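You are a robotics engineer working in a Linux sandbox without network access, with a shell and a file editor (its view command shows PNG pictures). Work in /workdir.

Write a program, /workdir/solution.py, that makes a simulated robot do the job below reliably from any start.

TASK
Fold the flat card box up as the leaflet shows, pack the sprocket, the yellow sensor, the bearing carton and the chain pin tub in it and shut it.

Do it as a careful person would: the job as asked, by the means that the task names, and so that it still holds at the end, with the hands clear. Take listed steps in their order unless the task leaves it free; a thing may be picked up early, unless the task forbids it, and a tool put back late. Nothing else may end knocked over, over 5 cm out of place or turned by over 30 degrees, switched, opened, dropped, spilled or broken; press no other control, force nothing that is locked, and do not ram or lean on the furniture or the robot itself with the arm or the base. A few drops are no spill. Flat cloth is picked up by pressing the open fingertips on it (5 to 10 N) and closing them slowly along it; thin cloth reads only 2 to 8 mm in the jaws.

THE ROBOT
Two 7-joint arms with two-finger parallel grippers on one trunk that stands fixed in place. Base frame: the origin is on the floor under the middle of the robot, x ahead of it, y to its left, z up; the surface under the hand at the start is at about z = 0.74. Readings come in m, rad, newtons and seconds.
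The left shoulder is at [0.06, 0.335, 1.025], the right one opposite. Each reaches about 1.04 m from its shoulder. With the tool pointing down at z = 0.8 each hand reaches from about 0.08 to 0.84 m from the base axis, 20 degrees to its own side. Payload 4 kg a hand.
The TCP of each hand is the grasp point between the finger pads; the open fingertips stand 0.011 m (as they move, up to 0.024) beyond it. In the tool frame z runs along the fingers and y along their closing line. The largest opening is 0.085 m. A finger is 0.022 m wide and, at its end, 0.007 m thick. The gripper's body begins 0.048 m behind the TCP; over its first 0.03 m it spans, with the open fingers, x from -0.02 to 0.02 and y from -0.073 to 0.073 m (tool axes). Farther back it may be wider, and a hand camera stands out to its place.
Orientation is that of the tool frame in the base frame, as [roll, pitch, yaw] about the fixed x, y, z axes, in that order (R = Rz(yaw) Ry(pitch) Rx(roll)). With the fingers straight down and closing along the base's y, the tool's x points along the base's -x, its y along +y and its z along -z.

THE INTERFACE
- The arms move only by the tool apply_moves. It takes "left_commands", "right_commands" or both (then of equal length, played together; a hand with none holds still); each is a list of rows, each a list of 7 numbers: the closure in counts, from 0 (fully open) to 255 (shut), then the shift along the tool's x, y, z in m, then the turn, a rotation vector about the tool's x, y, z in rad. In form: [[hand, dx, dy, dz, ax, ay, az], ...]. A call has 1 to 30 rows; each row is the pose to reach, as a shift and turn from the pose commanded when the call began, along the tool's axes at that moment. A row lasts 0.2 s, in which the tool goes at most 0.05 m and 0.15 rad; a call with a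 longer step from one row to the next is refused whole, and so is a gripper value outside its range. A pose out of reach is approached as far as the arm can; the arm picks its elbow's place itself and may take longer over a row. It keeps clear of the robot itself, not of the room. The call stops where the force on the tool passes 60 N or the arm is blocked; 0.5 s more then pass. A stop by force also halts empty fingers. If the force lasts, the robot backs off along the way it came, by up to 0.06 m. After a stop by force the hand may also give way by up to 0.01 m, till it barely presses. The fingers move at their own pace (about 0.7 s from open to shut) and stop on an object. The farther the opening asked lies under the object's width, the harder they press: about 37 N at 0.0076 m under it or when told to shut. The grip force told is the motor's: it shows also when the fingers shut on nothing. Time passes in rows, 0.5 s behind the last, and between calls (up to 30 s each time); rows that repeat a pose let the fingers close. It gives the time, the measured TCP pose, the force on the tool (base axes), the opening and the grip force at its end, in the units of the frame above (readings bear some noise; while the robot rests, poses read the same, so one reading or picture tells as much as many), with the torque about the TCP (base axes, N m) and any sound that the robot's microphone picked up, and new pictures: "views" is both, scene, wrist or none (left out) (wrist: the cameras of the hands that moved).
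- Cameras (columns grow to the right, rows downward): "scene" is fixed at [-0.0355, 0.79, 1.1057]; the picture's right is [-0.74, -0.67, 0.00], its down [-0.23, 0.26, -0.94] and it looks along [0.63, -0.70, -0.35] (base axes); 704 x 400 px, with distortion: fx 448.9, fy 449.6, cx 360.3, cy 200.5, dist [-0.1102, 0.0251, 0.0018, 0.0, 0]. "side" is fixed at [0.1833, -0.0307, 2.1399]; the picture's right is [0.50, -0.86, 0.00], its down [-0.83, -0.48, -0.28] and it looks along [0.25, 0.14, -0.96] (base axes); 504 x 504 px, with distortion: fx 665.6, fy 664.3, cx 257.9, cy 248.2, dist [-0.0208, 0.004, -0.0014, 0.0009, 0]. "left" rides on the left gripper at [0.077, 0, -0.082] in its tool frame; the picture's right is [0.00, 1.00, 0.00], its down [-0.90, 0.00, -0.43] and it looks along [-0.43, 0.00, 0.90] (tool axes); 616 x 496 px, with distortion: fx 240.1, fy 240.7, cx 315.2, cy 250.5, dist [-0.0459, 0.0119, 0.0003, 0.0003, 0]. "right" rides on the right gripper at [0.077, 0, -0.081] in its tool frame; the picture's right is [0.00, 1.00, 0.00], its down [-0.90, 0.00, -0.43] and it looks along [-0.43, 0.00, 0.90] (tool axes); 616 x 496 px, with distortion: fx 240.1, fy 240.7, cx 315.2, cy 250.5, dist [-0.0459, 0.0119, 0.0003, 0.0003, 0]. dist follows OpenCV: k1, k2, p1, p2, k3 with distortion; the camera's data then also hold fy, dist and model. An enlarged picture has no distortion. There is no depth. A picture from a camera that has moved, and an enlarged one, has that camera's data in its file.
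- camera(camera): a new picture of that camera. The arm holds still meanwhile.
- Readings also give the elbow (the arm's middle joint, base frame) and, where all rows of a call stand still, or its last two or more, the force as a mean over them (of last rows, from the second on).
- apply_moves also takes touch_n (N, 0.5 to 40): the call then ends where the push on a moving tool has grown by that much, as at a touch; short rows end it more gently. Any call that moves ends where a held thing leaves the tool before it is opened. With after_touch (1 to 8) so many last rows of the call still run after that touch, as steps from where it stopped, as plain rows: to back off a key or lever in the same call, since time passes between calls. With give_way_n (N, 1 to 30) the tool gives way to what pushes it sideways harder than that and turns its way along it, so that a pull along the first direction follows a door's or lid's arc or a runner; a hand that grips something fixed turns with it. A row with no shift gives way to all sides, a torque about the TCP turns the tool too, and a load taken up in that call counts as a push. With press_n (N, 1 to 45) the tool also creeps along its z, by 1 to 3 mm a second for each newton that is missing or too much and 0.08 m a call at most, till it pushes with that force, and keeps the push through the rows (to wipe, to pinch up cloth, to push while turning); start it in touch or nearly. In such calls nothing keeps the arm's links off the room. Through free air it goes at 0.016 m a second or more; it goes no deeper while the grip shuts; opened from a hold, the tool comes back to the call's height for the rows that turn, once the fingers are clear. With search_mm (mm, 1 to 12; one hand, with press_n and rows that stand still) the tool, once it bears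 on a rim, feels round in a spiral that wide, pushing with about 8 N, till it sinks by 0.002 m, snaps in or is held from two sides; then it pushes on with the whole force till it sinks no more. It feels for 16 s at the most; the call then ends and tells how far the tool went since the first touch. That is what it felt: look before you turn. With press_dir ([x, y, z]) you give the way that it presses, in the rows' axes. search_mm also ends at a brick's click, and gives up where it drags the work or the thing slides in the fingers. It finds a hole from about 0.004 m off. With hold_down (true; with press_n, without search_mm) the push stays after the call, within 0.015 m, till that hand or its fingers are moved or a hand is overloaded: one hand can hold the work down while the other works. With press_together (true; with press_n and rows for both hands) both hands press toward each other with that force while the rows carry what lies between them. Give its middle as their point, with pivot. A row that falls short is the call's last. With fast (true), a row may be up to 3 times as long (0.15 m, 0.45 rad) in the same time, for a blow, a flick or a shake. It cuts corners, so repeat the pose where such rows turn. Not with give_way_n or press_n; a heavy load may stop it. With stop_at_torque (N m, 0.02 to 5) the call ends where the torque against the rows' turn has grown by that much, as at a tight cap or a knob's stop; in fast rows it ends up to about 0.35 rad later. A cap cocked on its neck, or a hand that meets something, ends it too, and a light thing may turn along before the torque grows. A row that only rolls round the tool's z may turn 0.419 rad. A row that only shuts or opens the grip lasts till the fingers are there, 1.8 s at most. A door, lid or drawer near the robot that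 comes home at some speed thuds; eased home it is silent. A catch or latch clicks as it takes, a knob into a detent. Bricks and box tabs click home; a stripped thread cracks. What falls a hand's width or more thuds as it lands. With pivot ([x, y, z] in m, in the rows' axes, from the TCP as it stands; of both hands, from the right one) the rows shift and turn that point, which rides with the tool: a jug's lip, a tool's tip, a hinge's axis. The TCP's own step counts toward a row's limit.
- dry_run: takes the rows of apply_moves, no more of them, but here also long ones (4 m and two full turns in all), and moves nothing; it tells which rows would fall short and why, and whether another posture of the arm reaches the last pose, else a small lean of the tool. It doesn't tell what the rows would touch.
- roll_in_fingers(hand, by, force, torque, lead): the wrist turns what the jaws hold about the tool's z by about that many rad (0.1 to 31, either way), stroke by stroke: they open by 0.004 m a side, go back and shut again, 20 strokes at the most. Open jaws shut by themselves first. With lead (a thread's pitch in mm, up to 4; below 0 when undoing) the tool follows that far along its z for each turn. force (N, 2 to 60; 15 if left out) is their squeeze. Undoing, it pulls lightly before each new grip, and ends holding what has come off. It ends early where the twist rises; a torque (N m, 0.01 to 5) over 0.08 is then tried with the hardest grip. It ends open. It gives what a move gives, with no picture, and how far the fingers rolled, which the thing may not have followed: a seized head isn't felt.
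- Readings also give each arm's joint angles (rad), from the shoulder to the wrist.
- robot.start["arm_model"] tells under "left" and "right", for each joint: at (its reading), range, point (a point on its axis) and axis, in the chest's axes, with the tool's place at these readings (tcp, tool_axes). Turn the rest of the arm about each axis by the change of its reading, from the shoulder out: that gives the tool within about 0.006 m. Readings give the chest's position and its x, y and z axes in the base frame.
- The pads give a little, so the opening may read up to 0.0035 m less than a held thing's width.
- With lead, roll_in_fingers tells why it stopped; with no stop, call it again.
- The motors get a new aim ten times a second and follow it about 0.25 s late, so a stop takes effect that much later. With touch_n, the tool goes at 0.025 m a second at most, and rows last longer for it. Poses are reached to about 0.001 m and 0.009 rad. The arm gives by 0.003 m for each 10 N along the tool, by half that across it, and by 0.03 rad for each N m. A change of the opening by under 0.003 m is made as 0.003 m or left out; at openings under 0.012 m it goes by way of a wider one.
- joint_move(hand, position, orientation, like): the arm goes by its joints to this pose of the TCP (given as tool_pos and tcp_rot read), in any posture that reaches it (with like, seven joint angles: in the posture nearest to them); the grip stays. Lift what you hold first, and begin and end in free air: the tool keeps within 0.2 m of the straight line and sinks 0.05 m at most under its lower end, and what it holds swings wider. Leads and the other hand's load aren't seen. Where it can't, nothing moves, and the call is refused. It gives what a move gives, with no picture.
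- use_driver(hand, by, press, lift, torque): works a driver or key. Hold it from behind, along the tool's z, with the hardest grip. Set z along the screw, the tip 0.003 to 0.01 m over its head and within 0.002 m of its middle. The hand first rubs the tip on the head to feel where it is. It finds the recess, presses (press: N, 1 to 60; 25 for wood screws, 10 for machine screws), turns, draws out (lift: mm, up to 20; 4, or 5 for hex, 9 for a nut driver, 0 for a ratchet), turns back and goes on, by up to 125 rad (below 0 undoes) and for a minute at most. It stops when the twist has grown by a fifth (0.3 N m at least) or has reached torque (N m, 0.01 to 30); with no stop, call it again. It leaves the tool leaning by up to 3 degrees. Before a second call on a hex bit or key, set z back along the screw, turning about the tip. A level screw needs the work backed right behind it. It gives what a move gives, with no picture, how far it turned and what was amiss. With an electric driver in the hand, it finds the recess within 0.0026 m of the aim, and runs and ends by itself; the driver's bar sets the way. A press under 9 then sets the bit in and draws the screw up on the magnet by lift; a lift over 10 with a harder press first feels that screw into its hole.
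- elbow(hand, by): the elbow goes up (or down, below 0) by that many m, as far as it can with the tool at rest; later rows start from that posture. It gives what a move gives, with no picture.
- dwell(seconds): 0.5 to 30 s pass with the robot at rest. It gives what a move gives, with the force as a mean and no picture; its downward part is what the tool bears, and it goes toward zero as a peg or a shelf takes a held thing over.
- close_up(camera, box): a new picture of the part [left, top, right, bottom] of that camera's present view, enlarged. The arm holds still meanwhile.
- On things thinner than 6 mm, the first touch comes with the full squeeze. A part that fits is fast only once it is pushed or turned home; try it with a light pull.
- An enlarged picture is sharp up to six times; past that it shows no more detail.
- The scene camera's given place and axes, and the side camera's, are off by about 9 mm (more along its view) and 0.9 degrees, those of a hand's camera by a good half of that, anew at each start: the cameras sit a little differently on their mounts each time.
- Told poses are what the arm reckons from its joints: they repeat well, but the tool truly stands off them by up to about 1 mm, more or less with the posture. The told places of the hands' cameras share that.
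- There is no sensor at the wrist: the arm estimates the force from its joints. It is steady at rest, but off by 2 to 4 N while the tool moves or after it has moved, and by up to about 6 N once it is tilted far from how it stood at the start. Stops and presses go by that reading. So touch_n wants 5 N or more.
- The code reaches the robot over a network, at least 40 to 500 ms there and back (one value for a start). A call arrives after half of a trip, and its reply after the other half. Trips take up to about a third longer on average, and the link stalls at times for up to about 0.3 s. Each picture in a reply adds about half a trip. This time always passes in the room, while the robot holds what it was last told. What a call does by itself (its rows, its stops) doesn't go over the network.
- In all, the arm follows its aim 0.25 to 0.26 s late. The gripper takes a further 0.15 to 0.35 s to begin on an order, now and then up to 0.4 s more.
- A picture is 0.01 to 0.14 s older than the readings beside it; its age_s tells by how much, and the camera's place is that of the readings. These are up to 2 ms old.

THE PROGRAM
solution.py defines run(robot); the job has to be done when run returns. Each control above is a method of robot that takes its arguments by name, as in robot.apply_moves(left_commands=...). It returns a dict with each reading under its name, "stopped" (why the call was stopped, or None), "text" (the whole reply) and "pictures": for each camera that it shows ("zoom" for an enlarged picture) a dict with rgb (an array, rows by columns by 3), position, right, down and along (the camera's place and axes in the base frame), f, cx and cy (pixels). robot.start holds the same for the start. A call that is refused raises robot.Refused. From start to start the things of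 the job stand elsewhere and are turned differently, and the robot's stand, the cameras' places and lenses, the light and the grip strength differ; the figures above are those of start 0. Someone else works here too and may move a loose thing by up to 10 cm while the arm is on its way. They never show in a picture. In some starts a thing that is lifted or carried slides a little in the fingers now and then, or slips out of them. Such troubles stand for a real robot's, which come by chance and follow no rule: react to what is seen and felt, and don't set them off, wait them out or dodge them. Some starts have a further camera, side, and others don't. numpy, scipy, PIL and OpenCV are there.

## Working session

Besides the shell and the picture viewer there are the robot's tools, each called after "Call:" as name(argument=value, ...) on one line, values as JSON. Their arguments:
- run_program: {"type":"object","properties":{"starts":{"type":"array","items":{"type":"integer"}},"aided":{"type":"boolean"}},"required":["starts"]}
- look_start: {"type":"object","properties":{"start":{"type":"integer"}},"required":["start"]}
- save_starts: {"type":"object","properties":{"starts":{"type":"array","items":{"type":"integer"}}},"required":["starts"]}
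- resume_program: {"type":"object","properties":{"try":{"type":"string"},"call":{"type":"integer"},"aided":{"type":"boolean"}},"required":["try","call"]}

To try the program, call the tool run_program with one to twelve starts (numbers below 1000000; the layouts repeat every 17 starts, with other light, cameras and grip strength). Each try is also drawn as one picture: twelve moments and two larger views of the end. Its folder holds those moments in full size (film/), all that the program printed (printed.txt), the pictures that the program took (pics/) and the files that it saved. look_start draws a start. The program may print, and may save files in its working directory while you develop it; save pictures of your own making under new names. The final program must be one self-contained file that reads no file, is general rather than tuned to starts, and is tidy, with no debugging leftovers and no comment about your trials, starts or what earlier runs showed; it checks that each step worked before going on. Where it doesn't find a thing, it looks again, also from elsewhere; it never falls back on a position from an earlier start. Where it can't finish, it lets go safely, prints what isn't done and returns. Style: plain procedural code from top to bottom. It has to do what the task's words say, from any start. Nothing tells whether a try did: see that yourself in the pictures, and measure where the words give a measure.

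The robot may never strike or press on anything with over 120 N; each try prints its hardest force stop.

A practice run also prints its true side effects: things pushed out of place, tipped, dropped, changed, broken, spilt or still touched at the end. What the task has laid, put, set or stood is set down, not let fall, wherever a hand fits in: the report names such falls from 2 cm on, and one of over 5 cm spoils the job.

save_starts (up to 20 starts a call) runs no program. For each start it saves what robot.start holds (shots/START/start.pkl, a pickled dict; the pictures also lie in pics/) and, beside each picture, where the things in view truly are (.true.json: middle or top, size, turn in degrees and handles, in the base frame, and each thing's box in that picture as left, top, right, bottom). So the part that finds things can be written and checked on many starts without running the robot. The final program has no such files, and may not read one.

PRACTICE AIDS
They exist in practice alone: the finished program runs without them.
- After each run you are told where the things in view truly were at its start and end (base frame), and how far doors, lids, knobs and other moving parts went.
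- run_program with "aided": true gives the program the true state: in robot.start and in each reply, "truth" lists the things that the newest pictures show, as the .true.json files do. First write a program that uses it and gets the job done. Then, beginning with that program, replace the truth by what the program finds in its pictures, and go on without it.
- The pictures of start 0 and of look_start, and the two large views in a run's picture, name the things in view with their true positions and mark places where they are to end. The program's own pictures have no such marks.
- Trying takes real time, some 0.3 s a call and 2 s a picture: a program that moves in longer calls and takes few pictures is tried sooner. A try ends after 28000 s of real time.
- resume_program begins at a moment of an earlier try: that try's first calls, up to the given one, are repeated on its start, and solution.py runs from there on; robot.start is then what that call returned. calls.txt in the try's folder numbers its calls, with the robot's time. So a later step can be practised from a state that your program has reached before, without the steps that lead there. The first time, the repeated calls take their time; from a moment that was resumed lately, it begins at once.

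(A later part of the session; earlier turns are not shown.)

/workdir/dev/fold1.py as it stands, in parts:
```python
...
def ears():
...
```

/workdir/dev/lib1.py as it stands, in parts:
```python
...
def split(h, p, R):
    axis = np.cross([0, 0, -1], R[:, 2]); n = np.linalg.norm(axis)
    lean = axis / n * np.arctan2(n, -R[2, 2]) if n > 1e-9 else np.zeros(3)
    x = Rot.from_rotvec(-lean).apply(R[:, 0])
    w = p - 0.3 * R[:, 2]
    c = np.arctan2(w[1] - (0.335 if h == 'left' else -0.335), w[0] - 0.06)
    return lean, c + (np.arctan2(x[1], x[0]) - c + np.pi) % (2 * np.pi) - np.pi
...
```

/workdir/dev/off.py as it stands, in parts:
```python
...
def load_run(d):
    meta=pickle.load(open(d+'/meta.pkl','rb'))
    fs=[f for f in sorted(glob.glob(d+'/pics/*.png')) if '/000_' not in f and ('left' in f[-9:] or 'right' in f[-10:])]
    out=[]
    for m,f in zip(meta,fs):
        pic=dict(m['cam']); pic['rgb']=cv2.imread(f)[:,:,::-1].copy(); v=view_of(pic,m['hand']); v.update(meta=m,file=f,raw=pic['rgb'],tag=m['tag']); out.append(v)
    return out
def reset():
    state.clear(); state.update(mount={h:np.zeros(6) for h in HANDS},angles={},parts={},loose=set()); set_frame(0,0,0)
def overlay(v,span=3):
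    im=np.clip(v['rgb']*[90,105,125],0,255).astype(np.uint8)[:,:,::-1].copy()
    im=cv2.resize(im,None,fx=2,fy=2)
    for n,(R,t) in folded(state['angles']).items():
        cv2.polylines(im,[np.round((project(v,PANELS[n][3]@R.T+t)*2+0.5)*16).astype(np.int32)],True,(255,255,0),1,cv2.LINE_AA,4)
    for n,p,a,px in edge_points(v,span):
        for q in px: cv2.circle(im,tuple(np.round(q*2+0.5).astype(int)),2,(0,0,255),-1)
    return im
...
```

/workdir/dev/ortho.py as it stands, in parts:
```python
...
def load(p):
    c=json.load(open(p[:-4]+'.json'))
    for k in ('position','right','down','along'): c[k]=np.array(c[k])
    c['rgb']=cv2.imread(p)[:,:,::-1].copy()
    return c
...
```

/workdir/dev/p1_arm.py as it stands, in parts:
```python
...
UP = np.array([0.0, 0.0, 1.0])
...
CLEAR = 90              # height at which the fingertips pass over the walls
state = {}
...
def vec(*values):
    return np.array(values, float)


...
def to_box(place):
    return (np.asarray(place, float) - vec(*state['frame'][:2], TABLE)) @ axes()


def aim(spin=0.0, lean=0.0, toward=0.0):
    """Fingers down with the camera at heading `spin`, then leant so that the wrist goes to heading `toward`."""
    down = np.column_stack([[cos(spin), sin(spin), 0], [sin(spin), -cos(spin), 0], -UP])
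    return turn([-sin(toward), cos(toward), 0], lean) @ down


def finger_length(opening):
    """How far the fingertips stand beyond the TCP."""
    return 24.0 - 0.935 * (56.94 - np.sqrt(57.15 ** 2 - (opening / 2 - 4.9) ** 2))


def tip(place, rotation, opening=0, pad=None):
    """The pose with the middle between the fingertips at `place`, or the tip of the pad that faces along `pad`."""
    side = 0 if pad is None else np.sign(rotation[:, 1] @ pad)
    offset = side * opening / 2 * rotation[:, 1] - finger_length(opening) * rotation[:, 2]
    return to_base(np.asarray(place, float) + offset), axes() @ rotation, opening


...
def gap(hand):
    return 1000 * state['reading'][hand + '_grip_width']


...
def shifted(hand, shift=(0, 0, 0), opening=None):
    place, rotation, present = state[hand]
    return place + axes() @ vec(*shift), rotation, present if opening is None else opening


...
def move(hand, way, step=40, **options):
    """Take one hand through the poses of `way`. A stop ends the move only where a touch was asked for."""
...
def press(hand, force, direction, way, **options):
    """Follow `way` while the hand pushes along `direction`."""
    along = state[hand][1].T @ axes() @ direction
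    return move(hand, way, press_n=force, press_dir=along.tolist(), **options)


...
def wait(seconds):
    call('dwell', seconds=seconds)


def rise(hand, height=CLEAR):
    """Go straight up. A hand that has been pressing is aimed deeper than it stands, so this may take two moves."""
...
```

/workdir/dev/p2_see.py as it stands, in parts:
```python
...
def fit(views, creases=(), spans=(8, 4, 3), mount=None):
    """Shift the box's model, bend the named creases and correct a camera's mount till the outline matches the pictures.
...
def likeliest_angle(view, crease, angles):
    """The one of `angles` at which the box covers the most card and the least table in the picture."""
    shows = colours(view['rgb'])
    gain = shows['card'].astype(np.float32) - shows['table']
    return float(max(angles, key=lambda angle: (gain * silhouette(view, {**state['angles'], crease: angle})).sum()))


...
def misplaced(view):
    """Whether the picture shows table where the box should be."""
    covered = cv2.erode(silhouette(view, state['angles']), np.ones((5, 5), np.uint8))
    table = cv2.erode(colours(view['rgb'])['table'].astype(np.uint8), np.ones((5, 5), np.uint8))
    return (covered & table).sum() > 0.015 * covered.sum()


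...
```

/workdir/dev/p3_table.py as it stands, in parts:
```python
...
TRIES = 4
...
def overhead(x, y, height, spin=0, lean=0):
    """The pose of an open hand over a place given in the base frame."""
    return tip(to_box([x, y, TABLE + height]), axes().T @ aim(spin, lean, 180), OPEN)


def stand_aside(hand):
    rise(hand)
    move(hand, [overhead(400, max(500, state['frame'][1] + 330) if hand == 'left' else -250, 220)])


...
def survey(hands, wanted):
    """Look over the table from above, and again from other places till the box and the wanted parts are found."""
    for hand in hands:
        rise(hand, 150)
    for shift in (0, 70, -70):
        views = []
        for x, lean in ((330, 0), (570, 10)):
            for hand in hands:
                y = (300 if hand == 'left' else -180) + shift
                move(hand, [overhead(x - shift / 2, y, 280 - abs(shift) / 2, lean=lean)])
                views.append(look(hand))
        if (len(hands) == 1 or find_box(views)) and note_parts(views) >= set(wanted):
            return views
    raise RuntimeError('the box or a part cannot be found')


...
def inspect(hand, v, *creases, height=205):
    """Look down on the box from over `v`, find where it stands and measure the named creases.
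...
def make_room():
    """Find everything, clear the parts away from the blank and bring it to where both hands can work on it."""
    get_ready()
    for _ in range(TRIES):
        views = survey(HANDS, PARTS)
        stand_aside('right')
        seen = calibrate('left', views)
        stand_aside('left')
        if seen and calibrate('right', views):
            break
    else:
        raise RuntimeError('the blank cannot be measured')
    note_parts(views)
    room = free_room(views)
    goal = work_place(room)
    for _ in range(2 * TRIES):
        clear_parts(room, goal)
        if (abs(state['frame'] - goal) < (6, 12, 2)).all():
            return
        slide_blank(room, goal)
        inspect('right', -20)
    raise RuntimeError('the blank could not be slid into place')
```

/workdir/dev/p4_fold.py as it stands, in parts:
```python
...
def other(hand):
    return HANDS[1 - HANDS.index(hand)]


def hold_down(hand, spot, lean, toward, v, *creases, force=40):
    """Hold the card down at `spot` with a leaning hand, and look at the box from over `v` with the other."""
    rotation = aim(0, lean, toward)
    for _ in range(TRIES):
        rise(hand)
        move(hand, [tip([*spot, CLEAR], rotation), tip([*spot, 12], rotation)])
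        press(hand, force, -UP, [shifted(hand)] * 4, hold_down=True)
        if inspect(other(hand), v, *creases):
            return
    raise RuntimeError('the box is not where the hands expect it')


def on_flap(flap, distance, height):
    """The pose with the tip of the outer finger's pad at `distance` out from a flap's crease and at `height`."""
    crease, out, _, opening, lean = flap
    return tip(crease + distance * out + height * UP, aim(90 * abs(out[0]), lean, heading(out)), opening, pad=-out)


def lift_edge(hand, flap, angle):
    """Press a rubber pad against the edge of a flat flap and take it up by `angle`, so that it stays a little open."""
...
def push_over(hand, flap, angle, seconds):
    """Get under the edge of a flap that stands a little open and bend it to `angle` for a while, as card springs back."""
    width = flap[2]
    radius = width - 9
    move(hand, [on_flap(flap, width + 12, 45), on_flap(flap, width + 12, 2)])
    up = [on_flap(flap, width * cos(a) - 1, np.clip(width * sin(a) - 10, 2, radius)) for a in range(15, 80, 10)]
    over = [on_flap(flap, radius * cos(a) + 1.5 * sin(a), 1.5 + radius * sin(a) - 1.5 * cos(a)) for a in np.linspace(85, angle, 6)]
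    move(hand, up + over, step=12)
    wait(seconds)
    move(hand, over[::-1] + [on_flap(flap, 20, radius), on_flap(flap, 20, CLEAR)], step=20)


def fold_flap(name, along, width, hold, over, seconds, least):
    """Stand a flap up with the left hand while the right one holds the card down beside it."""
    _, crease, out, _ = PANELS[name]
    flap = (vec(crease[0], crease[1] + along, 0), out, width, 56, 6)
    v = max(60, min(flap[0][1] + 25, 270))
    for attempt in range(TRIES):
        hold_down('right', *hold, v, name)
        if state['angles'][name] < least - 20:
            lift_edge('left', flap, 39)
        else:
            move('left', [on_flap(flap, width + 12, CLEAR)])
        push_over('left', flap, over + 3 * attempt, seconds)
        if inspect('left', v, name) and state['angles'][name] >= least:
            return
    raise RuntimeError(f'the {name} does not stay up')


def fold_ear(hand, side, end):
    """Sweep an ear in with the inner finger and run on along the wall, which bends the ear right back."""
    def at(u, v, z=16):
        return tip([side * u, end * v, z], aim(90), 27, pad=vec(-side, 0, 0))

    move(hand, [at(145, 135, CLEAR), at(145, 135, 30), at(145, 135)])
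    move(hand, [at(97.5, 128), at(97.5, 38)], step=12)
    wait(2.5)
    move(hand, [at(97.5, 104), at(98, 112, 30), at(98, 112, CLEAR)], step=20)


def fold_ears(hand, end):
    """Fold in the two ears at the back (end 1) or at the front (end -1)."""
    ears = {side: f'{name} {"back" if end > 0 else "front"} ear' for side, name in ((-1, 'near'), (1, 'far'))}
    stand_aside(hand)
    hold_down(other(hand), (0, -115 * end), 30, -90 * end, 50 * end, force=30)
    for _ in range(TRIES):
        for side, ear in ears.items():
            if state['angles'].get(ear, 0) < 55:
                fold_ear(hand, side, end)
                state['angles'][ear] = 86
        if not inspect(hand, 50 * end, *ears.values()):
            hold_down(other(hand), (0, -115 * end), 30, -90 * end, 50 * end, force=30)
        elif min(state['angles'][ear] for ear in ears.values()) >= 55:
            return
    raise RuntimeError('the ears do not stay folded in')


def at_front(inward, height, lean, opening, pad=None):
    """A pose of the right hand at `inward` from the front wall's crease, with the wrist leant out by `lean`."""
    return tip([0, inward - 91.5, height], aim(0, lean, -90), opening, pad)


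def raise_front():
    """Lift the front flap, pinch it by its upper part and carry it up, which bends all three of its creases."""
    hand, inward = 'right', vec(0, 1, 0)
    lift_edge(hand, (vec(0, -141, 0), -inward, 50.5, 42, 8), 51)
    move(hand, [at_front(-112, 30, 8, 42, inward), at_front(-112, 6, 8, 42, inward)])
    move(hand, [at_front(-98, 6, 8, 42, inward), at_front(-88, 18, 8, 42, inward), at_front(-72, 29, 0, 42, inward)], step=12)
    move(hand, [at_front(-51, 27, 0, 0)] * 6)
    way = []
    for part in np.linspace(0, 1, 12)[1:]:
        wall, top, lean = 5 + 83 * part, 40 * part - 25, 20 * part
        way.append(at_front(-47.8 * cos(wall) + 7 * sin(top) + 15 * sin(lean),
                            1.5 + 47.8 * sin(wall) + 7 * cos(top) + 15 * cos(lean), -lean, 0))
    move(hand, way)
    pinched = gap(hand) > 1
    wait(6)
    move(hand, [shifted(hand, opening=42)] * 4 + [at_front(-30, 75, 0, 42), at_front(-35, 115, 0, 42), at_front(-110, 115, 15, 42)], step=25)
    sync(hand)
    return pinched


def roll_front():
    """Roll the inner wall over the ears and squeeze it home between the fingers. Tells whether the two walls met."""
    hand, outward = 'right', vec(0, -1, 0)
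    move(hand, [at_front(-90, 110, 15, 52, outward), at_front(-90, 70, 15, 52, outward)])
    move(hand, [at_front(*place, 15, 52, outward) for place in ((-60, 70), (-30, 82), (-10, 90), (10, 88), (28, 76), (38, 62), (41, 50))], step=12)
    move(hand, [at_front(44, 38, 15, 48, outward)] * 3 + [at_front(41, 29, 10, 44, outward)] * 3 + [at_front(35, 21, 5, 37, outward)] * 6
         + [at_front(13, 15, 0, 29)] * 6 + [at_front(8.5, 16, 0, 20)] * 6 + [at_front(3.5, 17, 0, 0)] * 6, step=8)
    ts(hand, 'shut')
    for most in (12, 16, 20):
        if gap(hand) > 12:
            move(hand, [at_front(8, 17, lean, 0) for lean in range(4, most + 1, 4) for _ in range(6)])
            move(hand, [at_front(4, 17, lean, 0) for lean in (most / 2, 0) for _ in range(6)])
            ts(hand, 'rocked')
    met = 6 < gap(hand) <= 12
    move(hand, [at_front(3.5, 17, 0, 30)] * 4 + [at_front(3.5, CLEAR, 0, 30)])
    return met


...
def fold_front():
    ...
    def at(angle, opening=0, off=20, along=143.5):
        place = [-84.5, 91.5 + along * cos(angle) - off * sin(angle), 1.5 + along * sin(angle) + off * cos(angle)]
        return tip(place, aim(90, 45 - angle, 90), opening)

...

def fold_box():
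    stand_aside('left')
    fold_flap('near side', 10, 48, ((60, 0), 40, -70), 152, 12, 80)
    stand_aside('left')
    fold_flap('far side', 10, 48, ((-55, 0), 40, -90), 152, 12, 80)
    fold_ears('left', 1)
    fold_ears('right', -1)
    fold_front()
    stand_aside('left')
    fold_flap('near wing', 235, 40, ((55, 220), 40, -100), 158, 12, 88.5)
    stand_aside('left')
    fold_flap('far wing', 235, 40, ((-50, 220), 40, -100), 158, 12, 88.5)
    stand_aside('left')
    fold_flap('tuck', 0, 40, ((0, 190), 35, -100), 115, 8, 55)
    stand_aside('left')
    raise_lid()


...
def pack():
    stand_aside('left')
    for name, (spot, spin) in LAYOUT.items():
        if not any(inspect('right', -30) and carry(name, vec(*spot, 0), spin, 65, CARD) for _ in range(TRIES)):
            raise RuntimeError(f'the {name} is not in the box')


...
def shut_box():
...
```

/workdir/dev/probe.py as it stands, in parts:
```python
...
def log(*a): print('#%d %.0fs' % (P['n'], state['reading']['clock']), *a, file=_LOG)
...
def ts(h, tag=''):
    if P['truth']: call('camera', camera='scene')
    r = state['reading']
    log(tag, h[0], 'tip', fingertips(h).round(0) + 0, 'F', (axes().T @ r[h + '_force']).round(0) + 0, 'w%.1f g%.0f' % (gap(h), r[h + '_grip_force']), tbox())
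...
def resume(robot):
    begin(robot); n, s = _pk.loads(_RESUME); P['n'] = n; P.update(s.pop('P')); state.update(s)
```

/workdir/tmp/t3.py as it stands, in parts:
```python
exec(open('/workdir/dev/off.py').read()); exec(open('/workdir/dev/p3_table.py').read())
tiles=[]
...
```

```bash
cd /workdir; ./lg
```

```text
== runs/039_start22
#10 23s survey [456.7 84 39.6] {'spr': [334, -101], 'bea': [564, -158], 'cha': [324, -215], 'yel': [385, -341]}
#17 36s calibrate l True [458.2 77.8 40.1] [7.1 3.4 4.5 0.2 -0.3 -0 ] err[1 0] y-0.1 true:
#24 51s calibrate r True [458.9 78.8 40.3] [3 0.8 -4.7 0.5 0.5 0.3] err[0 -1] y-0.3 true:
#24 51s work_place [480 125 0]
#30 61s pick bearing carton True w52.1 g36 vis err [1 1] tilt 0
#37 70s carry bearing carton True to [565 -200] off [-1 0] vis err [-1 0] tilt 0
#43 78s pick sprocket True w52.4 g36 vis err [1 1] tilt 0
#46 83s says: stopped in row 5 (right hand): the force on the tool changed by as much as was asked; the commanded pose now lies on the row's line, as far along as t
#50 87s carry sprocket True to [425 -250] off [0 2] vis err [0 1] tilt 0
#61 107s inspect r ok [479.6 118.9 3.6] err[0 -1] y-0.6 true:
#72 122s inspect r ok [481.6 123.6 0.7] err[0 -2] y0.3 true:
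#77 130s inspect l ok [482.7 124 0.5] NS~-0.1 err[1 0] y0.5 true:
#88 166s inspect l ok [489.7 127.4 0.4] NS~17.3 err[0 0] y-0.4 true: NS=15.7
#94 172s inspect l ok [485.5 126 -0.1] NS~14.7 err[0 0] y0.1 true:
#105 209s inspect l ok [491.7 128.9 -0.1] NS~82.4 err[0 0] y0.1 true: NS=83.8
#112 220s inspect l ok [487.4 127.3 -0.5] FS~-0.7 err[1 0] y0.5 true:
#123 258s inspect l ok [487.3 129.3 -0.4] FS~81.8 err[1 0] y0.4 true: FS=82.8 FBE=-0.8
#130 270s inspect l ok [487.7 129.2 -0.3] err[0 0] y0.3 true:
#140 298s inspect l ok [489.5 127.4 -0.8] NBE~90.2 FBE~90.2 err[0 0] y-0.2 true: NS=82.5 NBE=90.0 FBE=88.2
#147 310s inspect r ok [488.9 126.5 -0.7] err[1 0] y-0.3 true:
#155 334s says: stopped in row 3 (right hand): the held thing left the tool; 
#158 338s inspect r ok [490.6 145.7 3.5] NFE~96.0 FFE~72.0 err[0 -1] y-0.5 true: NS=83.3 NFE=91.1 FFE=59.4
#165 351s inspect r ok [490.5 145.8 3.5] err[1 -1] y-0.5 true:
#166 351s front r tip [-44 -90 206] F [1 -1 -1] w85.3 g0 err[1 -1] y-0.5 true:
#178 384s raised True r tip [1 -201 114] F [2 1 -1] w42.1 g0 err[3 0] y-0.5 true: FW=46.2 WT=10.8 IW=28.7 FS=69.5 FFE=87.4
#183 397s shut r tip [2 -75 47] F [-8 4 41] w30.8 g32 err[3 0] y-0.5 true: FW=91.5 WT=8.7 IW=95.6 NS=85.2 NFE=109.1 FS=83.7 FFE=103.3
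#184 400s says: stopped in row 7 (right hand): the held thing left the tool; 
#187 406s rocked r tip [2 -88 21] F [2 -4 6] w9.2 g36 err[4 0] y-0.5 true: FW=90.6 WT=57.9 IW=121.4 NS=88.3 NFE=90.0 FS=87.7 FFE=90.0
#189 409s rolled True r tip [0 -88 90] F [1 0 -1] w30.0 g0 err[4 0] y-0.5 true: FW=51.9 WT=30.0 IW=70.6 NS=84.2 NFE=88.4 FS=82.3 FFE=81.4
#192 414s seat r tip [1 -81 50] F [-5 -2 29] w0.0 g26 err[4 0] y-0.5 true: FW=56.4 WT=34.1 IW=88.3 NS=90.1 NFE=91.8 FS=90.2 FFE=88.3
#194 416s False
#196 418s inspect r ok [487.8 146.8 2.3] FW~44.4 err[6 -1] y0.7 true: FW=51.6 WT=30.1 IW=70.6 NS=84.2 NFE=91.1 FS=82.1 FFE=81.2
#203 431s inspect l ok [492.1 152.7 2.6] NW~-0.5 err[4 -2] y0.4 true:
#214 467s inspect l ok [499.3 153.6 2.5] NW~11.5 err[4 -2] y0.5 true: NW=14.8
#220 474s inspect l ok [497.4 153.5 3.3] NW~13.9 err[4 -2] y0.7 true:
#231 511s inspect l ok [503.2 154.7 3.2] NW~85.8 err[5 -2] y0.8 true: NW=88.0
#237 518s inspect l ok [502.8 155.2 3.8] NW~85.7 err[4 -1] y1.2 true: FFE=80.5
#244 545s inspect l ok [503.3 155.8 3.8] NW~93.5 err[5 -2] y1.2 true: NW=95.5 FS=81.3
#251 554s inspect l ok [505.1 156.9 4.4] FW~2.7 err[3 -2] y0.6 true:
#262 592s inspect l ok [508.4 158.3 4.8] FW~89.1 err[0 -2] y0.2 true: FW=89.6
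#269 601s inspect l ok [510.3 158.4 5.3] tuck~-2.7 err[0 -2] y-0.3 true:
#280 631s inspect l ok [511 158.5 5.2] tuck~62.9 err[0 -3] y-0.2 true: tuck=63.6
#287 640s inspect l ok [508.3 157.2 5.1] err[4 -1] y0.9 true: FW=50.8
#290 648s pinch l tip [-84 237 22] F [-1 0 -1] w2.7 g31 err[5 -1] y-0.1 true: NW=89.9
#291 653s says: left hand out of reach, approached as far as the arm can: row 21 (row 21: the arm would meet the other arm; short by 0.01 m and 0.052 rad)
#292 653s carry l tip [-83 97 149] F [3 4 3] w2.7 g31 err[5 -1] y0.9 true: BW=74.2 lid=7.5
#297 670s inspect l ok [508 150 4.5] BW~24.4 err[7 8] y1.5 true: BW=29.4
#302 676s inspect r ok [503.6 154 4.9] err[7 0] y0.1 true: FW=49.7 WT=29.3 IW=69.4 lid=-1.4 FFE=79.6
#308 686s pick sprocket True w52.4 g36 vis err [1 -1] tilt 0
#311 692s says: stopped in row 3 (right hand): the force on the tool changed by as much as was asked; the commanded pose now lies on the row's line, as far along as t
#315 696s carry sprocket True to [468 117] off [4 5] vis err [-2 1] tilt 0
#317 697s inspect r ok [504.5 169.2 3.1] err[6 -2] y-0.1 true: FW=51.6 WT=30.1 IW=70.7 FS=82.2 FFE=81.2
#323 707s pick yellow sensor True w32.1 g35 vis err [-1 3] tilt 0
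#326 715s says: stopped in row 5 (right hand): the force on the tool changed by as much as was asked; the commanded pose now lies on the row's line, as far along as t
#330 720s carry yellow sensor True to [547 133] off [1 1] vis err [3 2] tilt 0
#332 721s inspect r ok [504.6 163.9 3.3] err[7 4] y-0.3 true: FW=43.2 FFE=78.0
#338 731s pick bearing carton True w52.1 g35 vis err [0 -1] tilt 0
#345 743s carry bearing carton True to [468 202] off [-1 4] vis err [-2 2] tilt 0
#347 745s inspect r ok [504.4 168.8 3 ] err[7 -1] y0.0 true: FW=51.7 FS=79.9 FFE=79.5
#353 755s pick chain pin tub True w47.5 g36 vis err [-4 1] tilt 0
#356 762s says: stopped in row 5 (right hand): the force on the tool changed by as much as was asked; the commanded pose now lies on the row's line, as far along as t
#360 766s carry chain pin tub True to [542 209] off [-2 -1] vis err [-3 3] tilt 0
#362 768s inspect r ok [504.7 169.5 2.4] err[6 -2] y0.6 true:
#367 784s shut 68 l tip [0 -8 96] F [0 2 2] w0.0 g26 err[7 6] y0.6 true: FW=75.7 WT=26.2 IW=64.5 lid=66.4 FS=77.2 FFE=86.5
#370 788s tuck r tip [0 -78 87] F [3 -3 -2] w0.0 g21 err[7 6] y0.6 true: FW=51.6 lid=67.4 tuck=86.5 FFE=80.2
#372 790s in r tip [0 -81 65] F [3 -3 1] w0.0 g21 err[7 6] y0.6 true: FW=44.2 WT=33.7 IW=88.4 lid=75.4 tuck=85.4 NS=86.8 NFE=91.8 FFE=85.1
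#375 795s down l tip [0 -17 56] F [-2 0 12] w0.0 g26 err[7 6] y0.6 true: FW=32.7 WT=34.8 IW=91.2 lid=86.8 tuck=23.1 NS=88.7 NFE=89.1 FFE=84.0
#391 824s survey [506.3 203.5 2.4] {'spr': [469, 144], 'bea': [467, 215], 'cha': [541, 218], 'yel': [548, 137]}
#391 824s inspect l LOST [506.3 203.5 2.4] lid~7.4 err[4 -28] y0.6 true: FW=41.6 WT=30.1 IW=70.5 BW=51.6 lid=52.5 tuck=40.6 NS=84.2 NFE=90.0 NBE=87.6 FS=81.6 FFE=77.3 FBE=86.5
#394 829s says: stops so far: 1 stopped in row 6 (left hand): the arm was blocked (hand on the other arm); 
#394 829s survey RAISED the left hand could not finish a move (stopped in row 6 (left hand): the arm was blocked (hand on the other arm); the commanded pose is now the measured one)
#394 829s inspect RAISED the left hand could not finish a move (stopped in row 6 (left hand): the arm was blocked (hand on the other arm); the commanded pose is now the measured one)
#394 829s FAILED the left hand could not finish a move (stopped in row 6 (left hand): the arm was blocked (hand on the other arm); the commanded pose is now the measured one)
```

```bash
cd /workdir; cut -c1-170 runs/020*/log.txt | sed 's/|.*//; s/  */ /g' | head -9; cut -c1-170 runs/021*/log.txt | sed 's/|.*//; s/  */ /g'; grep -n "lifted\|let go" runs/019*/log.txt | sed 's/|.*//; s/  */ /g' | tail -3; ls runs/039*/pics | grep scene.png | tr '\n' ' '
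```

```text
#80 front r t=191 tip[ 1. -146. 30.] err[ 1. -3. 1.] F[-2. -7. 3.] w43.6 IW=14.4 LBE=86.3 LFE=87.0 LS=84.7 RBE=86.3 RFE=87.0 RS=84.8 WT=46.3 
#81 pinch r t=194 tip[ 1. -142. 27.] err[1. 1. 0.] F[0. 0. 2.] w3.3 FW=3.5 IW=16.2 WT=69.0 
#82 carry r t=196 tip[ 1. -126. 55.] err[ 1. -1. 0.] F[ 1. -1. -6.] w3.3 FW=39.8 IW=9.4 WT=49.2 
#83 carry r t=198 tip[ 1. -88. 71.] err[ 1. -1. 1.] F[ 0. -5. -1.] w3.3 FW=84.4 LFE=88.8 RFE=88.8 WT=25.8 
#87 front rest r t=209 tip[ 0. -202. 115.] err[0. 0. 0.] F[1. 0. 1.] w42.0 FW=47.5 IW=4.7 LFE=87.1 WT=35.3 
#91 roll r t=213 tip[ -0. -104. 76.] err[ 0. 0. -1.] F[ 1. -2. 2.] w42.0 FW=78.2 IW=5.8 LFE=87.8 RFE=87.8 WT=42.3 
#92 roll r t=215 tip[ 0. -78. 48.] err[0. 1. 1.] F[ 0. -1. 4.] w42.5 FW=87.4 IW=14.3 LFE=93.9 LS=86.2 RFE=93.9 RS=86.2 WT=75.3 
#94 roll r t=217 tip[ -0. -77. 32.] err[0. 1. 2.] F[-1. 0. 7.] w42.5 FW=90.6 IW=16.9 LS=90.1 RS=90.1 WT=94.6 
 #96 STOPPED stopped in row 4 (right hand): the held thing left the tool; the commanded pose is now the measured 
#90 roll r t=214 tip[ 0. -74. 45.] err[0. 2. 1.] F[-1. 0. 5.] w52.4 FW=90.1 IW=14.6 LBE=86.3 LFE=97.1 LS=86.7 RBE=86.3 RFE=97.2 RS=86.7 WT=75.6 
#91 roll r t=216 tip[ -0. -71. 26.] err[0. 1. 1.] F[ 1. -1. 4.] w44.9 IW=22.1 LFE=93.6 LS=90.2 RFE=93.6 RS=90.2 WT=95.3 
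#92 roll r t=218 tip[ -1. -73. 21.] err[0. 1. 2.] F[0. 3. 4.] w38.5 IW=31.6 LFE=92.2 RFE=92.2 WT=98.0 
#93 roll r t=220 tip[ -1. -78. 16.] err[-1. 1. 1.] F[0. 1. 5.] w29.9 IW=47.7 LFE=91.2 RFE=91.2 
#94 roll r t=221 tip[ -1. -82. 16.] err[-1. 1. 0.] F[0. 4. 0.] w22.4 FW=89.5 IW=60.5 LFE=89.6 RFE=89.6 WT=97.2 
6.8
#95 shut r t=223 tip[ -1. -83. 16.] err[-1. 4. -1.] F[0. 9. 1.] w21.1 FW=88.7 IW=66.6 WT=93.6 
18.2
#98 open r t=225 tip[ -1. -84. 15.] err[-1. 3. -2.] F[1. 7. 1.] w20.9 IW=67.5 WT=93.0 
#99 open r t=227 tip[ -0. -78. 16.] err[0. 0. 0.] F[ 2. -2. 1.] w31.2 IW=55.9 LS=89.2 RFE=90.2 RS=89.2 WT=90.7 
#100 up r t=228 tip[ -0. -78. 90.] err[0. 0. 0.] F[1. 0. 0.] w29.9 FW=51.7 IW=36.1 LFE=87.1 LS=87.6 RFE=87.0 RS=84.8 WT=55.6 
20:#73 lifted r t=183 tip[ -0. -147. 44.] err[0. 0. 0.] F[-2. -9. 6.] w44.0 IW=15.1 WT=41.0 
21:#77 let go r t=188 tip[ -1. -182. 42.] err[0. 0. 0.] F[ 1. 0. -1.] w50.8 IW=3.1 WT=19.3 
000_scene.png 201_scene.png 214_scene.png 219_scene.png 223_scene.png 225_scene.png 228_scene.png 334_scene.png 336_scene.png 414_scene.png 417_scene.png 419_scene.png 422_scene.png 
```

```bash
cd /workdir; python3 - <<'E'
s=open('dev/p4_fold.py').read()
def sub(a,b,new):
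    global s
    s=s[:s.index(a)]+new+s[s.index(b):]
sub('def hold_down','def on_flap','''def hold_down(hand, spot, lean, toward, v, *creases):
    """Hold the card down at `spot` with a leaning hand, and look at the box from over `v` with the other."""
    state['hold'] = hand, spot, lean, toward, v
    rotation = aim(0, lean, toward)
    for _ in range(TRIES):
        rise(hand)
        move(hand, [tip([*spot, CLEAR], rotation), tip([*spot, 12], rotation)])
        press(hand, 40, -UP, [shifted(hand)] * 4, hold_down=True)
        if inspect(other(hand), v, *creases):
            return
    raise RuntimeError('the box is not where the hands expect it')


def measure(*creases):
    """Look at the held box again and return the smallest angle of the named creases."""
    if not inspect(other(state['hold'][0]), state['hold'][-1], *creases):
        hold_down(*state['hold'], *creases)
    return min(state['angles'][crease] for crease in creases)


''')
sub('    v = max(60, min(flap','def fold_ear(','''    hold_down('right', *hold, np.clip(flap[0][1] + 25, 60, 270), name)
    for attempt in range(TRIES):
        if state['angles'][name] < least - 20:
            lift_edge('left', flap, 39)
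            measure(name)
        push_over('left', flap, over + 3 * attempt, seconds)
        if measure(name) >= least:
            return
    raise RuntimeError(f'the {name} does not stay up')


''')
s=s.replace("move(hand, [on_flap(flap, width + 12, 45), on_flap(flap, width + 12, 2)])","move(hand, [on_flap(flap, width + 12, CLEAR), on_flap(flap, width + 12, 15), on_flap(flap, width + 12, 2)])")
s=s.replace("move(hand, [at(97.5, 128), at(97.5, 38)], step=12)","move(hand, [at(103, 128), at(103, 74), at(97.5, 58), at(97.5, 38)], step=12)")
s=s.replace("move(hand, [at(97.5, 104), at(98, 112, 30), at(98, 112, CLEAR)], step=20)","move(hand, [at(101, 60), at(101, 104), at(101, 112, 30), at(101, 112, CLEAR)], step=20)")
sub("    hold_down(other(hand), (0, -115 * end), 30, -90 * end, 50 * end, force=30)\n    for _","def at_front","""    hold_down(other(hand), (0, -115 * end), 30, -90 * end, 50 * end)
    for _ in range(TRIES):
        for side, ear in ears.items():
            if state['angles'].get(ear, 0) < 70:
                fold_ear(hand, side, end)
                state['angles'][ear] = 86
        if measure(*ears.values()) >= 70:
            return
    raise RuntimeError('the ears do not stay folded in')


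""")
s=s.replace("""    move(hand, [at_front(-112, 30, 8, 42, inward), at_front(-112, 6, 8, 42, inward)])
""","""    measure('wall top')
    move(hand, [at_front(-112, CLEAR, 8, 42, inward), at_front(-112, 20, 8, 42, inward), at_front(-112, 6, 8, 42, inward)])
""")
s=s.replace("""    move(hand, [at_front(-51, 27, 0, 0)] * 6)
""","""    ts(hand, 'pushed')
    move(hand, [at_front(-51, 27, 0, 0)] * 6)
    ts(hand, 'pinch')
""").replace("""    pinched = gap(hand) > 1
""","""    ts(hand, 'carried')
    pinched = gap(hand) > 1
""").replace("""(41, 50))], step=12)
""","""(41, 50))], step=12)
    ts(hand, 'over')
""")
s=s.replace("152, 12, 80","162, 12, 83").replace("158, 12, 88.5","162, 12, 88")
s=s.replace("def fold_box():\n    stand_aside('left')\n","def fold_box():\n")
s=s.replace("""    stand_aside('left')
    fold_flap""","    fold_flap").replace("""    hold_down('right', *hold, np.clip""","""    stand_aside('left')
    hold_down('right', *hold, np.clip""")
s=s.replace("""    fold_flap('near wing'""","""    raise RuntimeError('dev stop')
    fold_flap('near wing'""")
open('dev/p4_fold.py','w').write(s)
s=open('dev/p3_table.py').read()
s=s.replace("""    for hand in hands:
        rise(hand, 150)
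    for shift""","""    for hand in hands:
        stand_aside(hand)
    for shift""")
s=s.replace("""    rise(hand)
    move(hand, [overhead(400, max(500, state['frame'][1] + 330) if hand == 'left' else -250, 220)])""","""    rise(hand, 250 if state['angles'].get('back wall', 0) > 10 else CLEAR)
    move(hand, [overhead(400, 480 if hand == 'left' else -250, 250)])""")
open('dev/p3_table.py','w').write(s)
E
cat > dev/r1.py <<'E'
def run(robot):
    resume(robot)
    try:
        fold_box(); pack(); shut_box()
    except RuntimeError as e: log('FAILED', e)
E
./mk 039_start22 72
```

```text
ok
```

Call:
resume_program(try="039_start22", call=72, aided=true)

```text
start 22: the program ran to its end; ended at 367 s after 100 calls; force stops 0; side effects: spares box front is still touched; picture: runs/040_start22/film.png
truly, at the start (base frame, m): flat card box middle [0.459, 0.078, 0.741], turned 40.0 degrees; sprocket middle [0.337, -0.108, 0.752], turned 111.0 degrees; flat card box inside top [0.458, 0.079, 0.743], turned 40.0 degrees; yellow sensor middle [0.39, -0.355, 0.75], turned -165.0 degrees; bearing carton middle [0.567, -0.165, 0.75], turned 2.0 degrees; chain pin tub middle [0.33, -0.222, 0.753], turned -44.0 degrees; flat card box back wall middle [0.384, 0.167, 0.741], turned to -0.0 degrees (shut 90.0, open 0.0); flat card box right side middle [0.548, 0.153, 0.741], turned to 0.0 degrees (shut 90.0, open 0.0); flat card box left side middle [0.371, 0.004, 0.741], turned to 0.0 degrees (shut 90.0, open 0.0); flat card box front wall middle [0.534, -0.01, 0.741], turned to -0.0 degrees (shut 90.0, open 0.0); flat card box right back ear middle [0.473, 0.241, 0.741], turned to 0.0 degrees (shut 90.0, open 0.0); flat card box left back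 ear middle [0.297, 0.092, 0.741], turned to 0.0 degrees (shut 90.0, open 0.0); flat card box wall top middle [0.551, -0.031, 0.741], turned to -0.0 degrees (shut 90.0, open 0.0); flat card box right front ear middle [0.623, 0.063, 0.741], turned to -0.0 degrees (shut 90.0, open 0.0); flat card box left front ear middle [0.447, -0.086, 0.741], turned to -0.0 degrees (shut 90.0, open 0.0); flat card box inner wall middle [0.569, -0.052, 0.741], turned to 0.0 degrees (shut 90.0, open 0.0)
truly, at the end (base frame, m): flat card box middle [0.524, 0.078, 0.742], turned -1.0 degrees; sprocket middle [0.424, -0.25, 0.752], turned 105.0 degrees; flat card box inside top [0.524, 0.08, 0.744], turned -1.0 degrees; yellow sensor middle [0.39, -0.355, 0.75], turned -165.0 degrees; bearing carton middle [0.565, -0.201, 0.75], turned 40.0 degrees; chain pin tub middle [0.33, -0.222, 0.753], turned -44.0 degrees; flat card box front wall middle [0.522, -0.037, 0.741], turned to 0.4 degrees (shut 90.0, open 0.0); flat card box wall top middle [0.521, -0.065, 0.742], turned to 1.1 degrees (shut 90.0, open 0.0); flat card box inner wall middle [0.521, -0.092, 0.742], turned to 0.2 degrees (shut 90.0, open 0.0); flat card box left front ear middle [0.416, -0.033, 0.766], turned to -30.4 degrees (shut 90.0, open 0.0); flat card box right front ear middle [0.623, -0.04, 0.764], turned to -12.8 degrees (shut 90.0, open 0.0); flat card box left side middle [0.433, 0.08, 0.766], turned to 91.7 degrees (shut 90.0, open 0.0); flat card box right side middle [0.619, 0.076, 0.766], turned to 81.9 degrees (shut 90.0, open 0.0); flat card box left back ear middle [0.408, 0.172, 0.767], turned to -83.5 degrees (shut 90.0, open 0.0); flat card box right back ear middle [0.594, 0.163, 0.77], turned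 to 93.6 degrees (shut 90.0, open 0.0); flat card box back wall middle [0.526, 0.194, 0.742], turned to -0.6 degrees (shut 90.0, open 0.0)
truly, parts that move: flat card box back wall turns from 90 (shut) to 0 (open) degrees: -0 at the start, -0.8 to 0.2 on the way, -0.6 at the end; flat card box right side turns from 90 (shut) to 0 (open) degrees: 0 at the start, 0 to 146.5 on the way, 81.9 at the end; flat card box left side turns from 90 (shut) to 0 (open) degrees: 0 at the start, 0 to 154.2 on the way, 91.7 at the end; flat card box front wall turns from 90 (shut) to 0 (open) degrees: -0 at the start, -0.1 to 0.5 on the way, 0.4 at the end; flat card box right back ear turns from 90 (shut) to 0 (open) degrees: 0 at the start, -27.9 to 158.3 on the way, 93.6 at the end; flat card box left back ear turns from 90 (shut) to 0 (open) degrees: 0 at the start, -140 to 0.1 on the way, -83.5 at the end; flat card box wall top turns from 90 (shut) to 0 (open) degrees: -0 at the start, -0.3 to 1.2 on the way, 1.1 at the end; flat card box right front ear turns from 90 (shut) to 0 (open) degrees: -0 at the start, -27.9 to -0 on the way, -12.8 at the end
```

```bash
cd /workdir; ./lg
```

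```text
== runs/040_start22
#77 131s inspect l ok [483 124.2 0.6] NS~-0.2 err[1 0] y0.4 true:
#85 149s inspect l ok [490.3 126.9 0.5] NS~18.7 err[1 0] y0.5 true: NS=16.9
#91 175s inspect l ok [490.2 127.5 0.4] NS~110.7 err[1 -1] y0.6 true: NS=91.8 NFE=-30.6 NBE=-30.6
#98 186s inspect l ok [486.2 125.6 0.1] FS~-0.8 err[1 -1] y-0.1 true:
#106 205s inspect l ok [485.9 126.9 0.2] FS~25.1 err[1 0] y-0.2 true: FS=20.9
#112 230s inspect l ok [486.4 127.9 0.2] FS~85.8 err[1 -1] y-0.2 true: FS=87.1 FFE=-12.9 FBE=-12.9
#119 242s inspect l ok [486.5 127.4 0.2] err[1 0] y-0.2 true: WT=0.8
#123 255s says: stopped in row 6 (left hand): the held thing left the tool; 
#142 288s survey [515.6 96.5 -7.5] {'spr': [424, -249], 'bea': [564, -199], 'cha': [328, -222], 'yel': [388, -350]}
#142 288s inspect l LOST [515.6 96.5 -7.5] NBE~16.0 FBE~-0.0 err[0 0] y0.5 true: NS=89.3 NBE=-54.0
#146 295s inspect l ok [516.4 96.8 -7.4] NBE~2.4 FBE~-0.2 err[1 -1] y0.4 true:
#156 323s inspect l ok [521.2 88.7 -3.7] NBE~2.0 FBE~107.1 err[1 -1] y-0.3 true: NS=91.7 NBE=-80.9 FS=81.7 FBE=89.6
#162 339s inspect l ok [522.5 82.2 -1.8] NBE~3.2 FBE~4.0 err[0 0] y-0.2 true: NBE=-83.1
#172 366s inspect l ok [523.6 79.1 -1.2] NBE~1.8 FBE~2.6 err[0 -1] y0.2 true: FBE=93.6
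#172 366s FAILED the ears do not stay folded in
```

```bash
cd /workdir; python3 - <<'E'
s=open('dev/p4_fold.py').read()
s=s.replace("""    wait(seconds)
    move(hand, over[::-1]""","""    ts(hand, 'over %s' % to_box(over[-1][0] + finger_length(56) * over[-1][1][:, 2]).round(0)); ts(other(hand))
    wait(seconds)
    ts(hand, 'held')
    move(hand, over[::-1]""")
s=s.replace("162, 12, 83","153, 15, 83")
s=s.replace("move(hand, [at(145, 135, CLEAR), at(145, 135, 30), at(145, 135)])","move(hand, [at(155, 135, CLEAR), at(155, 135, 30), at(155, 135)])")
open('dev/p4_fold.py','w').write(s)
E
cat > dev/r1.py <<'E'
def run(robot):
    resume(robot)
    try:
        flap = (vec(-91.5, 10, 0), vec(-1, 0, 0), 48, 56, 6); state['hold'] = 'right', (60, 0), 40, -70, 60
        push_over('left', flap, 151, 15); measure('near side')
        fold_flap('far side', 10, 48, ((-55, 0), 40, -90), 153, 15, 83)
        fold_ears('left', 1)
        fold_ears('right', -1)
        fold_front()
    except RuntimeError as e: log('FAILED', e)
E
./mk 040_start22 85
```

```text
ok
```

Call:
resume_program(try="040_start22", call=85, aided=true)

```text
start 22: the program ran to its end; ended at 404 s after 126 calls; force stops 0; side effects: none; picture: runs/041_start22/film.png
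truly, at the start (base frame, m): flat card box middle [0.459, 0.078, 0.741], turned 40.0 degrees; sprocket middle [0.337, -0.108, 0.752], turned 111.0 degrees; flat card box inside top [0.458, 0.079, 0.743], turned 40.0 degrees; yellow sensor middle [0.39, -0.355, 0.75], turned -165.0 degrees; bearing carton middle [0.567, -0.165, 0.75], turned 2.0 degrees; chain pin tub middle [0.33, -0.222, 0.753], turned -44.0 degrees; flat card box back wall middle [0.384, 0.167, 0.741], turned to -0.0 degrees (shut 90.0, open 0.0); flat card box right side middle [0.548, 0.153, 0.741], turned to 0.0 degrees (shut 90.0, open 0.0); flat card box left side middle [0.371, 0.004, 0.741], turned to 0.0 degrees (shut 90.0, open 0.0); flat card box front wall middle [0.534, -0.01, 0.741], turned to -0.0 degrees (shut 90.0, open 0.0); flat card box right back ear middle [0.473, 0.241, 0.741], turned to 0.0 degrees (shut 90.0, open 0.0); flat card box left back ear middle [0.297, 0.092, 0.741], turned to 0.0 degrees (shut 90.0, open 0.0); flat card box wall top middle [0.551, -0.031, 0.741], turned to -0.0 degrees (shut 90.0, open 0.0); flat card box right front ear middle [0.623, 0.063, 0.741], turned to -0.0 degrees (shut 90.0, open 0.0); flat card box left front ear middle [0.447, -0.086, 0.741], turned to -0.0 degrees (shut 90.0, open 0.0); flat card box inner wall middle [0.569, -0.052, 0.741], turned to 0.0 degrees (shut 90.0, open 0.0)
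truly, at the end (base frame, m): flat card box middle [0.487, 0.126, 0.741], turned 0.0 degrees; sprocket middle [0.424, -0.25, 0.752], turned 105.0 degrees; flat card box inside top [0.487, 0.128, 0.743], turned 0.0 degrees; yellow sensor middle [0.39, -0.355, 0.75], turned -165.0 degrees; bearing carton middle [0.565, -0.201, 0.75], turned 40.0 degrees; chain pin tub middle [0.33, -0.222, 0.753], turned -44.0 degrees; flat card box right back ear middle [0.555, 0.215, 0.769], turned to 89.8 degrees (shut 90.0, open 0.0); flat card box right lid wing middle [0.592, 0.356, 0.742], turned to 0.2 degrees (shut 90.0, open 0.0); flat card box lid middle [0.486, 0.353, 0.741], turned to -0.0 degrees (shut 90.0, open 0.0); flat card box back wall middle [0.486, 0.242, 0.741], turned to 0.0 degrees (shut 90.0, open 0.0); flat card box left back ear middle [0.418, 0.214, 0.77], turned to 90.0 degrees (shut 90.0, open 0.0); flat card box right side middle [0.582, 0.127, 0.765], turned to 80.8 degrees (shut 90.0, open 0.0); leaflet middle [0.782, 0.157, 0.873], turned -81.0 degrees; flat card box right front ear middle [0.587, 0.01, 0.765], turned to -8.0 degrees (shut 90.0, open 0.0); flat card box inner wall middle [0.488, -0.044, 0.742], turned to 0.2 degrees (shut 90.0, open 0.0); flat card box lid flap middle [0.485, 0.459, 0.742], turned to 0.0 degrees (shut 90.0, open 0.0)
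truly, parts that move: flat card box back wall turns from 90 (shut) to 0 (open) degrees: -0 at the start, -0.6 to 0.2 on the way, 0 at the end; flat card box right side turns from 90 (shut) to 0 (open) degrees: 0 at the start, 0 to 143.3 on the way, 80.8 at the end; flat card box left side turns from 90 (shut) to 0 (open) degrees: 0 at the start, 0 to 142.9 on the way, 80.4 at the end; flat card box front wall turns from 90 (shut) to 0 (open) degrees: -0 at the start, -0.1 to 0.2 on the way, 0 at the end; flat card box right back ear turns from 90 (shut) to 0 (open) degrees: 0 at the start, -20.2 to 157.1 on the way, 89.8 at the end; flat card box left back ear turns from 90 (shut) to 0 (open) degrees: 0 at the start, -19.1 to 157.5 on the way, 90 at the end; flat card box wall top turns from 90 (shut) to 0 (open) degrees: -0 at the start, -0.2 to 0.8 on the way, 0.8 at the end; flat card box right front ear turns from 90 (shut) to 0 (open) degrees: -0 at the start, -20.2 to -0 on the way, -8 at the end
```

```bash
cd /workdir; ./lg
```

```text
== runs/041_start22
#88 156s over [-30 10 25] l tip [-33 10 30] F [-6 1 13] w57.5 g4 err[1 0] y0.5 true: NS=139.8 NFE=-8.8 NBE=-8.8
#89 156s r tip [60 2 6] F [0 -2 39] w0.0 g29 err[1 0] y0.5 true: NS=140.8 NFE=-11.6 NBE=-11.6
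#91 172s held l tip [-31 10 28] F [-4 0 10] w57.2 g3 err[1 0] y0.5 true: NS=142.9 NFE=-19.1 NBE=-19.1
#94 178s inspect l ok [489.9 127.8 0.4] NS~84.0 err[1 -1] y0.6 true: NS=85.2 NFE=-7.4 NBE=-7.4
#101 189s inspect l ok [485.4 125.4 0 ] FS~-0.9 err[1 0] y-0.0 true:
#109 207s inspect l ok [485.3 126.3 0.2] FS~24.1 err[1 0] y-0.2 true: FS=20.6
#112 215s over [30 10 23] l tip [35 10 30] F [6 1 9] w57.2 g4 err[1 1] y-0.2 true: FS=138.0 FFE=-5.6 FBE=-5.6
#113 215s r tip [-50 4 5] F [-2 -6 39] w0.0 g28 err[1 1] y-0.2 true: FFE=-6.6 FBE=-6.5
#115 230s held l tip [34 10 29] F [5 1 8] w57.2 g4 err[1 1] y-0.2 true: FS=140.4 FFE=-12.2 FBE=-12.2
#118 236s inspect l ok [485.6 127.5 0.2] FS~82.8 err[0 -1] y-0.2 true: FS=83.6 FFE=-1.0 FBE=-1.0
#121 244s over [29 10 22] l tip [34 10 29] F [5 2 12] w57.5 g4 err[0 -1] y-0.2 true: FS=139.8 FFE=-9.2 FBE=-9.1
#122 244s r tip [-50 3 5] F [-1 -5 38] w0.0 g29 err[0 -1] y-0.2 true: FFE=-10.8 FBE=-10.8
#124 260s held l tip [33 10 27] F [4 2 10] w57.2 g3 err[0 -1] y-0.2 true: FS=143.3 FFE=-20.2 FBE=-20.2
#127 265s inspect l ok [486 128.4 0.2] FS~85.2 err[1 -1] y-0.2 true: FS=85.4 FFE=-8.1 FBE=-8.1
#134 277s inspect l ok [486.2 127 0.2] err[1 -1] y-0.2 true: WT=0.8
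#144 305s inspect l ok [486.9 127.5 0.2] NBE~91.3 FBE~100.0 err[0 -1] y-0.2 true: NS=80.4 NBE=90.1 FS=80.8 FBE=89.9
#163 334s survey [486.1 126.7 0.1] {'spr': [424, -248], 'bea': [565, -199], 'cha': [328, -222], 'yel': [389, -350]}
#163 334s inspect r LOST [486.1 126.7 0.1] err[1 -1] y-0.1 true:
#179 358s survey [486.2 126.7 0.1] {'spr': [424, -248], 'bea': [565, -200], 'cha': [328, -222], 'yel': [388, -350]}
#179 358s inspect r LOST [486.2 126.7 0.1] err[1 -1] y-0.1 true:
#195 380s survey [485.9 126.8 0.1] {'spr': [423, -248], 'bea': [565, -199], 'cha': [327, -221], 'yel': [388, -351]}
#195 380s inspect r LOST [485.9 126.8 0.1] err[1 -1] y-0.1 true:
#211 404s survey [486.1 127 0.1] {'spr': [423, -248], 'bea': [565, -199], 'cha': [327, -222], 'yel': [388, -350]}
#211 404s inspect r LOST [486.1 127 0.1] err[1 -1] y-0.1 true:
#211 404s FAILED the box is not where the hands expect it
```

```bash
cd /workdir; cat > tmp/insp.py <<'E'
# insp.py run call [creases...] : redo an inspect offline
exec(open('/workdir/dev/off.py').read())
def states(run):
    f=open(f'/workdir/runs/{run}/states.pkl','rb'); out={}
    try:
        while True: n,s=pickle.load(f); out[n]=s
    except EOFError: return out
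if __name__=='__main__':
    run=sys.argv[1]; V=load_run('/workdir/runs/'+run); ST=states(run); ims=[]
    for n in sys.argv[2].split(','):
        v=[v for v in V if v['meta']['n']==int(n)][0]; reset(); state.update(ST[int(n)-1]); creases=sys.argv[3:]
        state['loose']|=set(creases); print({k:round(a) for k,a in state['angles'].items()})
        for spans in ((8,4),(4,3)):
            for c in creases: state['angles'][c]=likeliest_angle(v,c,range(0,112,4))
            k=fit([v],sorted(state['loose']),spans)
        print(k,misplaced(v),state['frame'],{k:round(a) for k,a in state['angles'].items()})
        ims.append(cv2.resize(overlay(v)[:760],None,fx=0.65,fy=0.65,interpolation=cv2.INTER_AREA))
    cv2.imwrite('/workdir/tmp/m.png',np.hstack(ims))
E
python3 -c "
import pickle;print([(m['n'],m['hand'][0]) for m in pickle.load(open('runs/041_start22/meta.pkl','rb'))][:12])"; python3 tmp/insp.py 041_start22 144,151
```

```text
[(94, 'l'), (101, 'l'), (109, 'l'), (118, 'l'), (127, 'l'), (134, 'l'), (144, 'l'), (151, 'r'), (157, 'l'), (159, 'r'), (161, 'l'), (163, 'r')]
{'near side': 83, 'far side': 84, 'near back ear': 86, 'far back ear': 86}
108 False [487.6 125.    0.5] {'near side': 83, 'far side': 83, 'near back ear': 86, 'far back ear': 86}
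{'near side': 80, 'far side': 79, 'near back ear': 91, 'far back ear': 100}
25 True [491.   88.4  -0.8] {'near side': 76, 'far side': 79, 'near back ear': 91, 'far back ear': 100}
```

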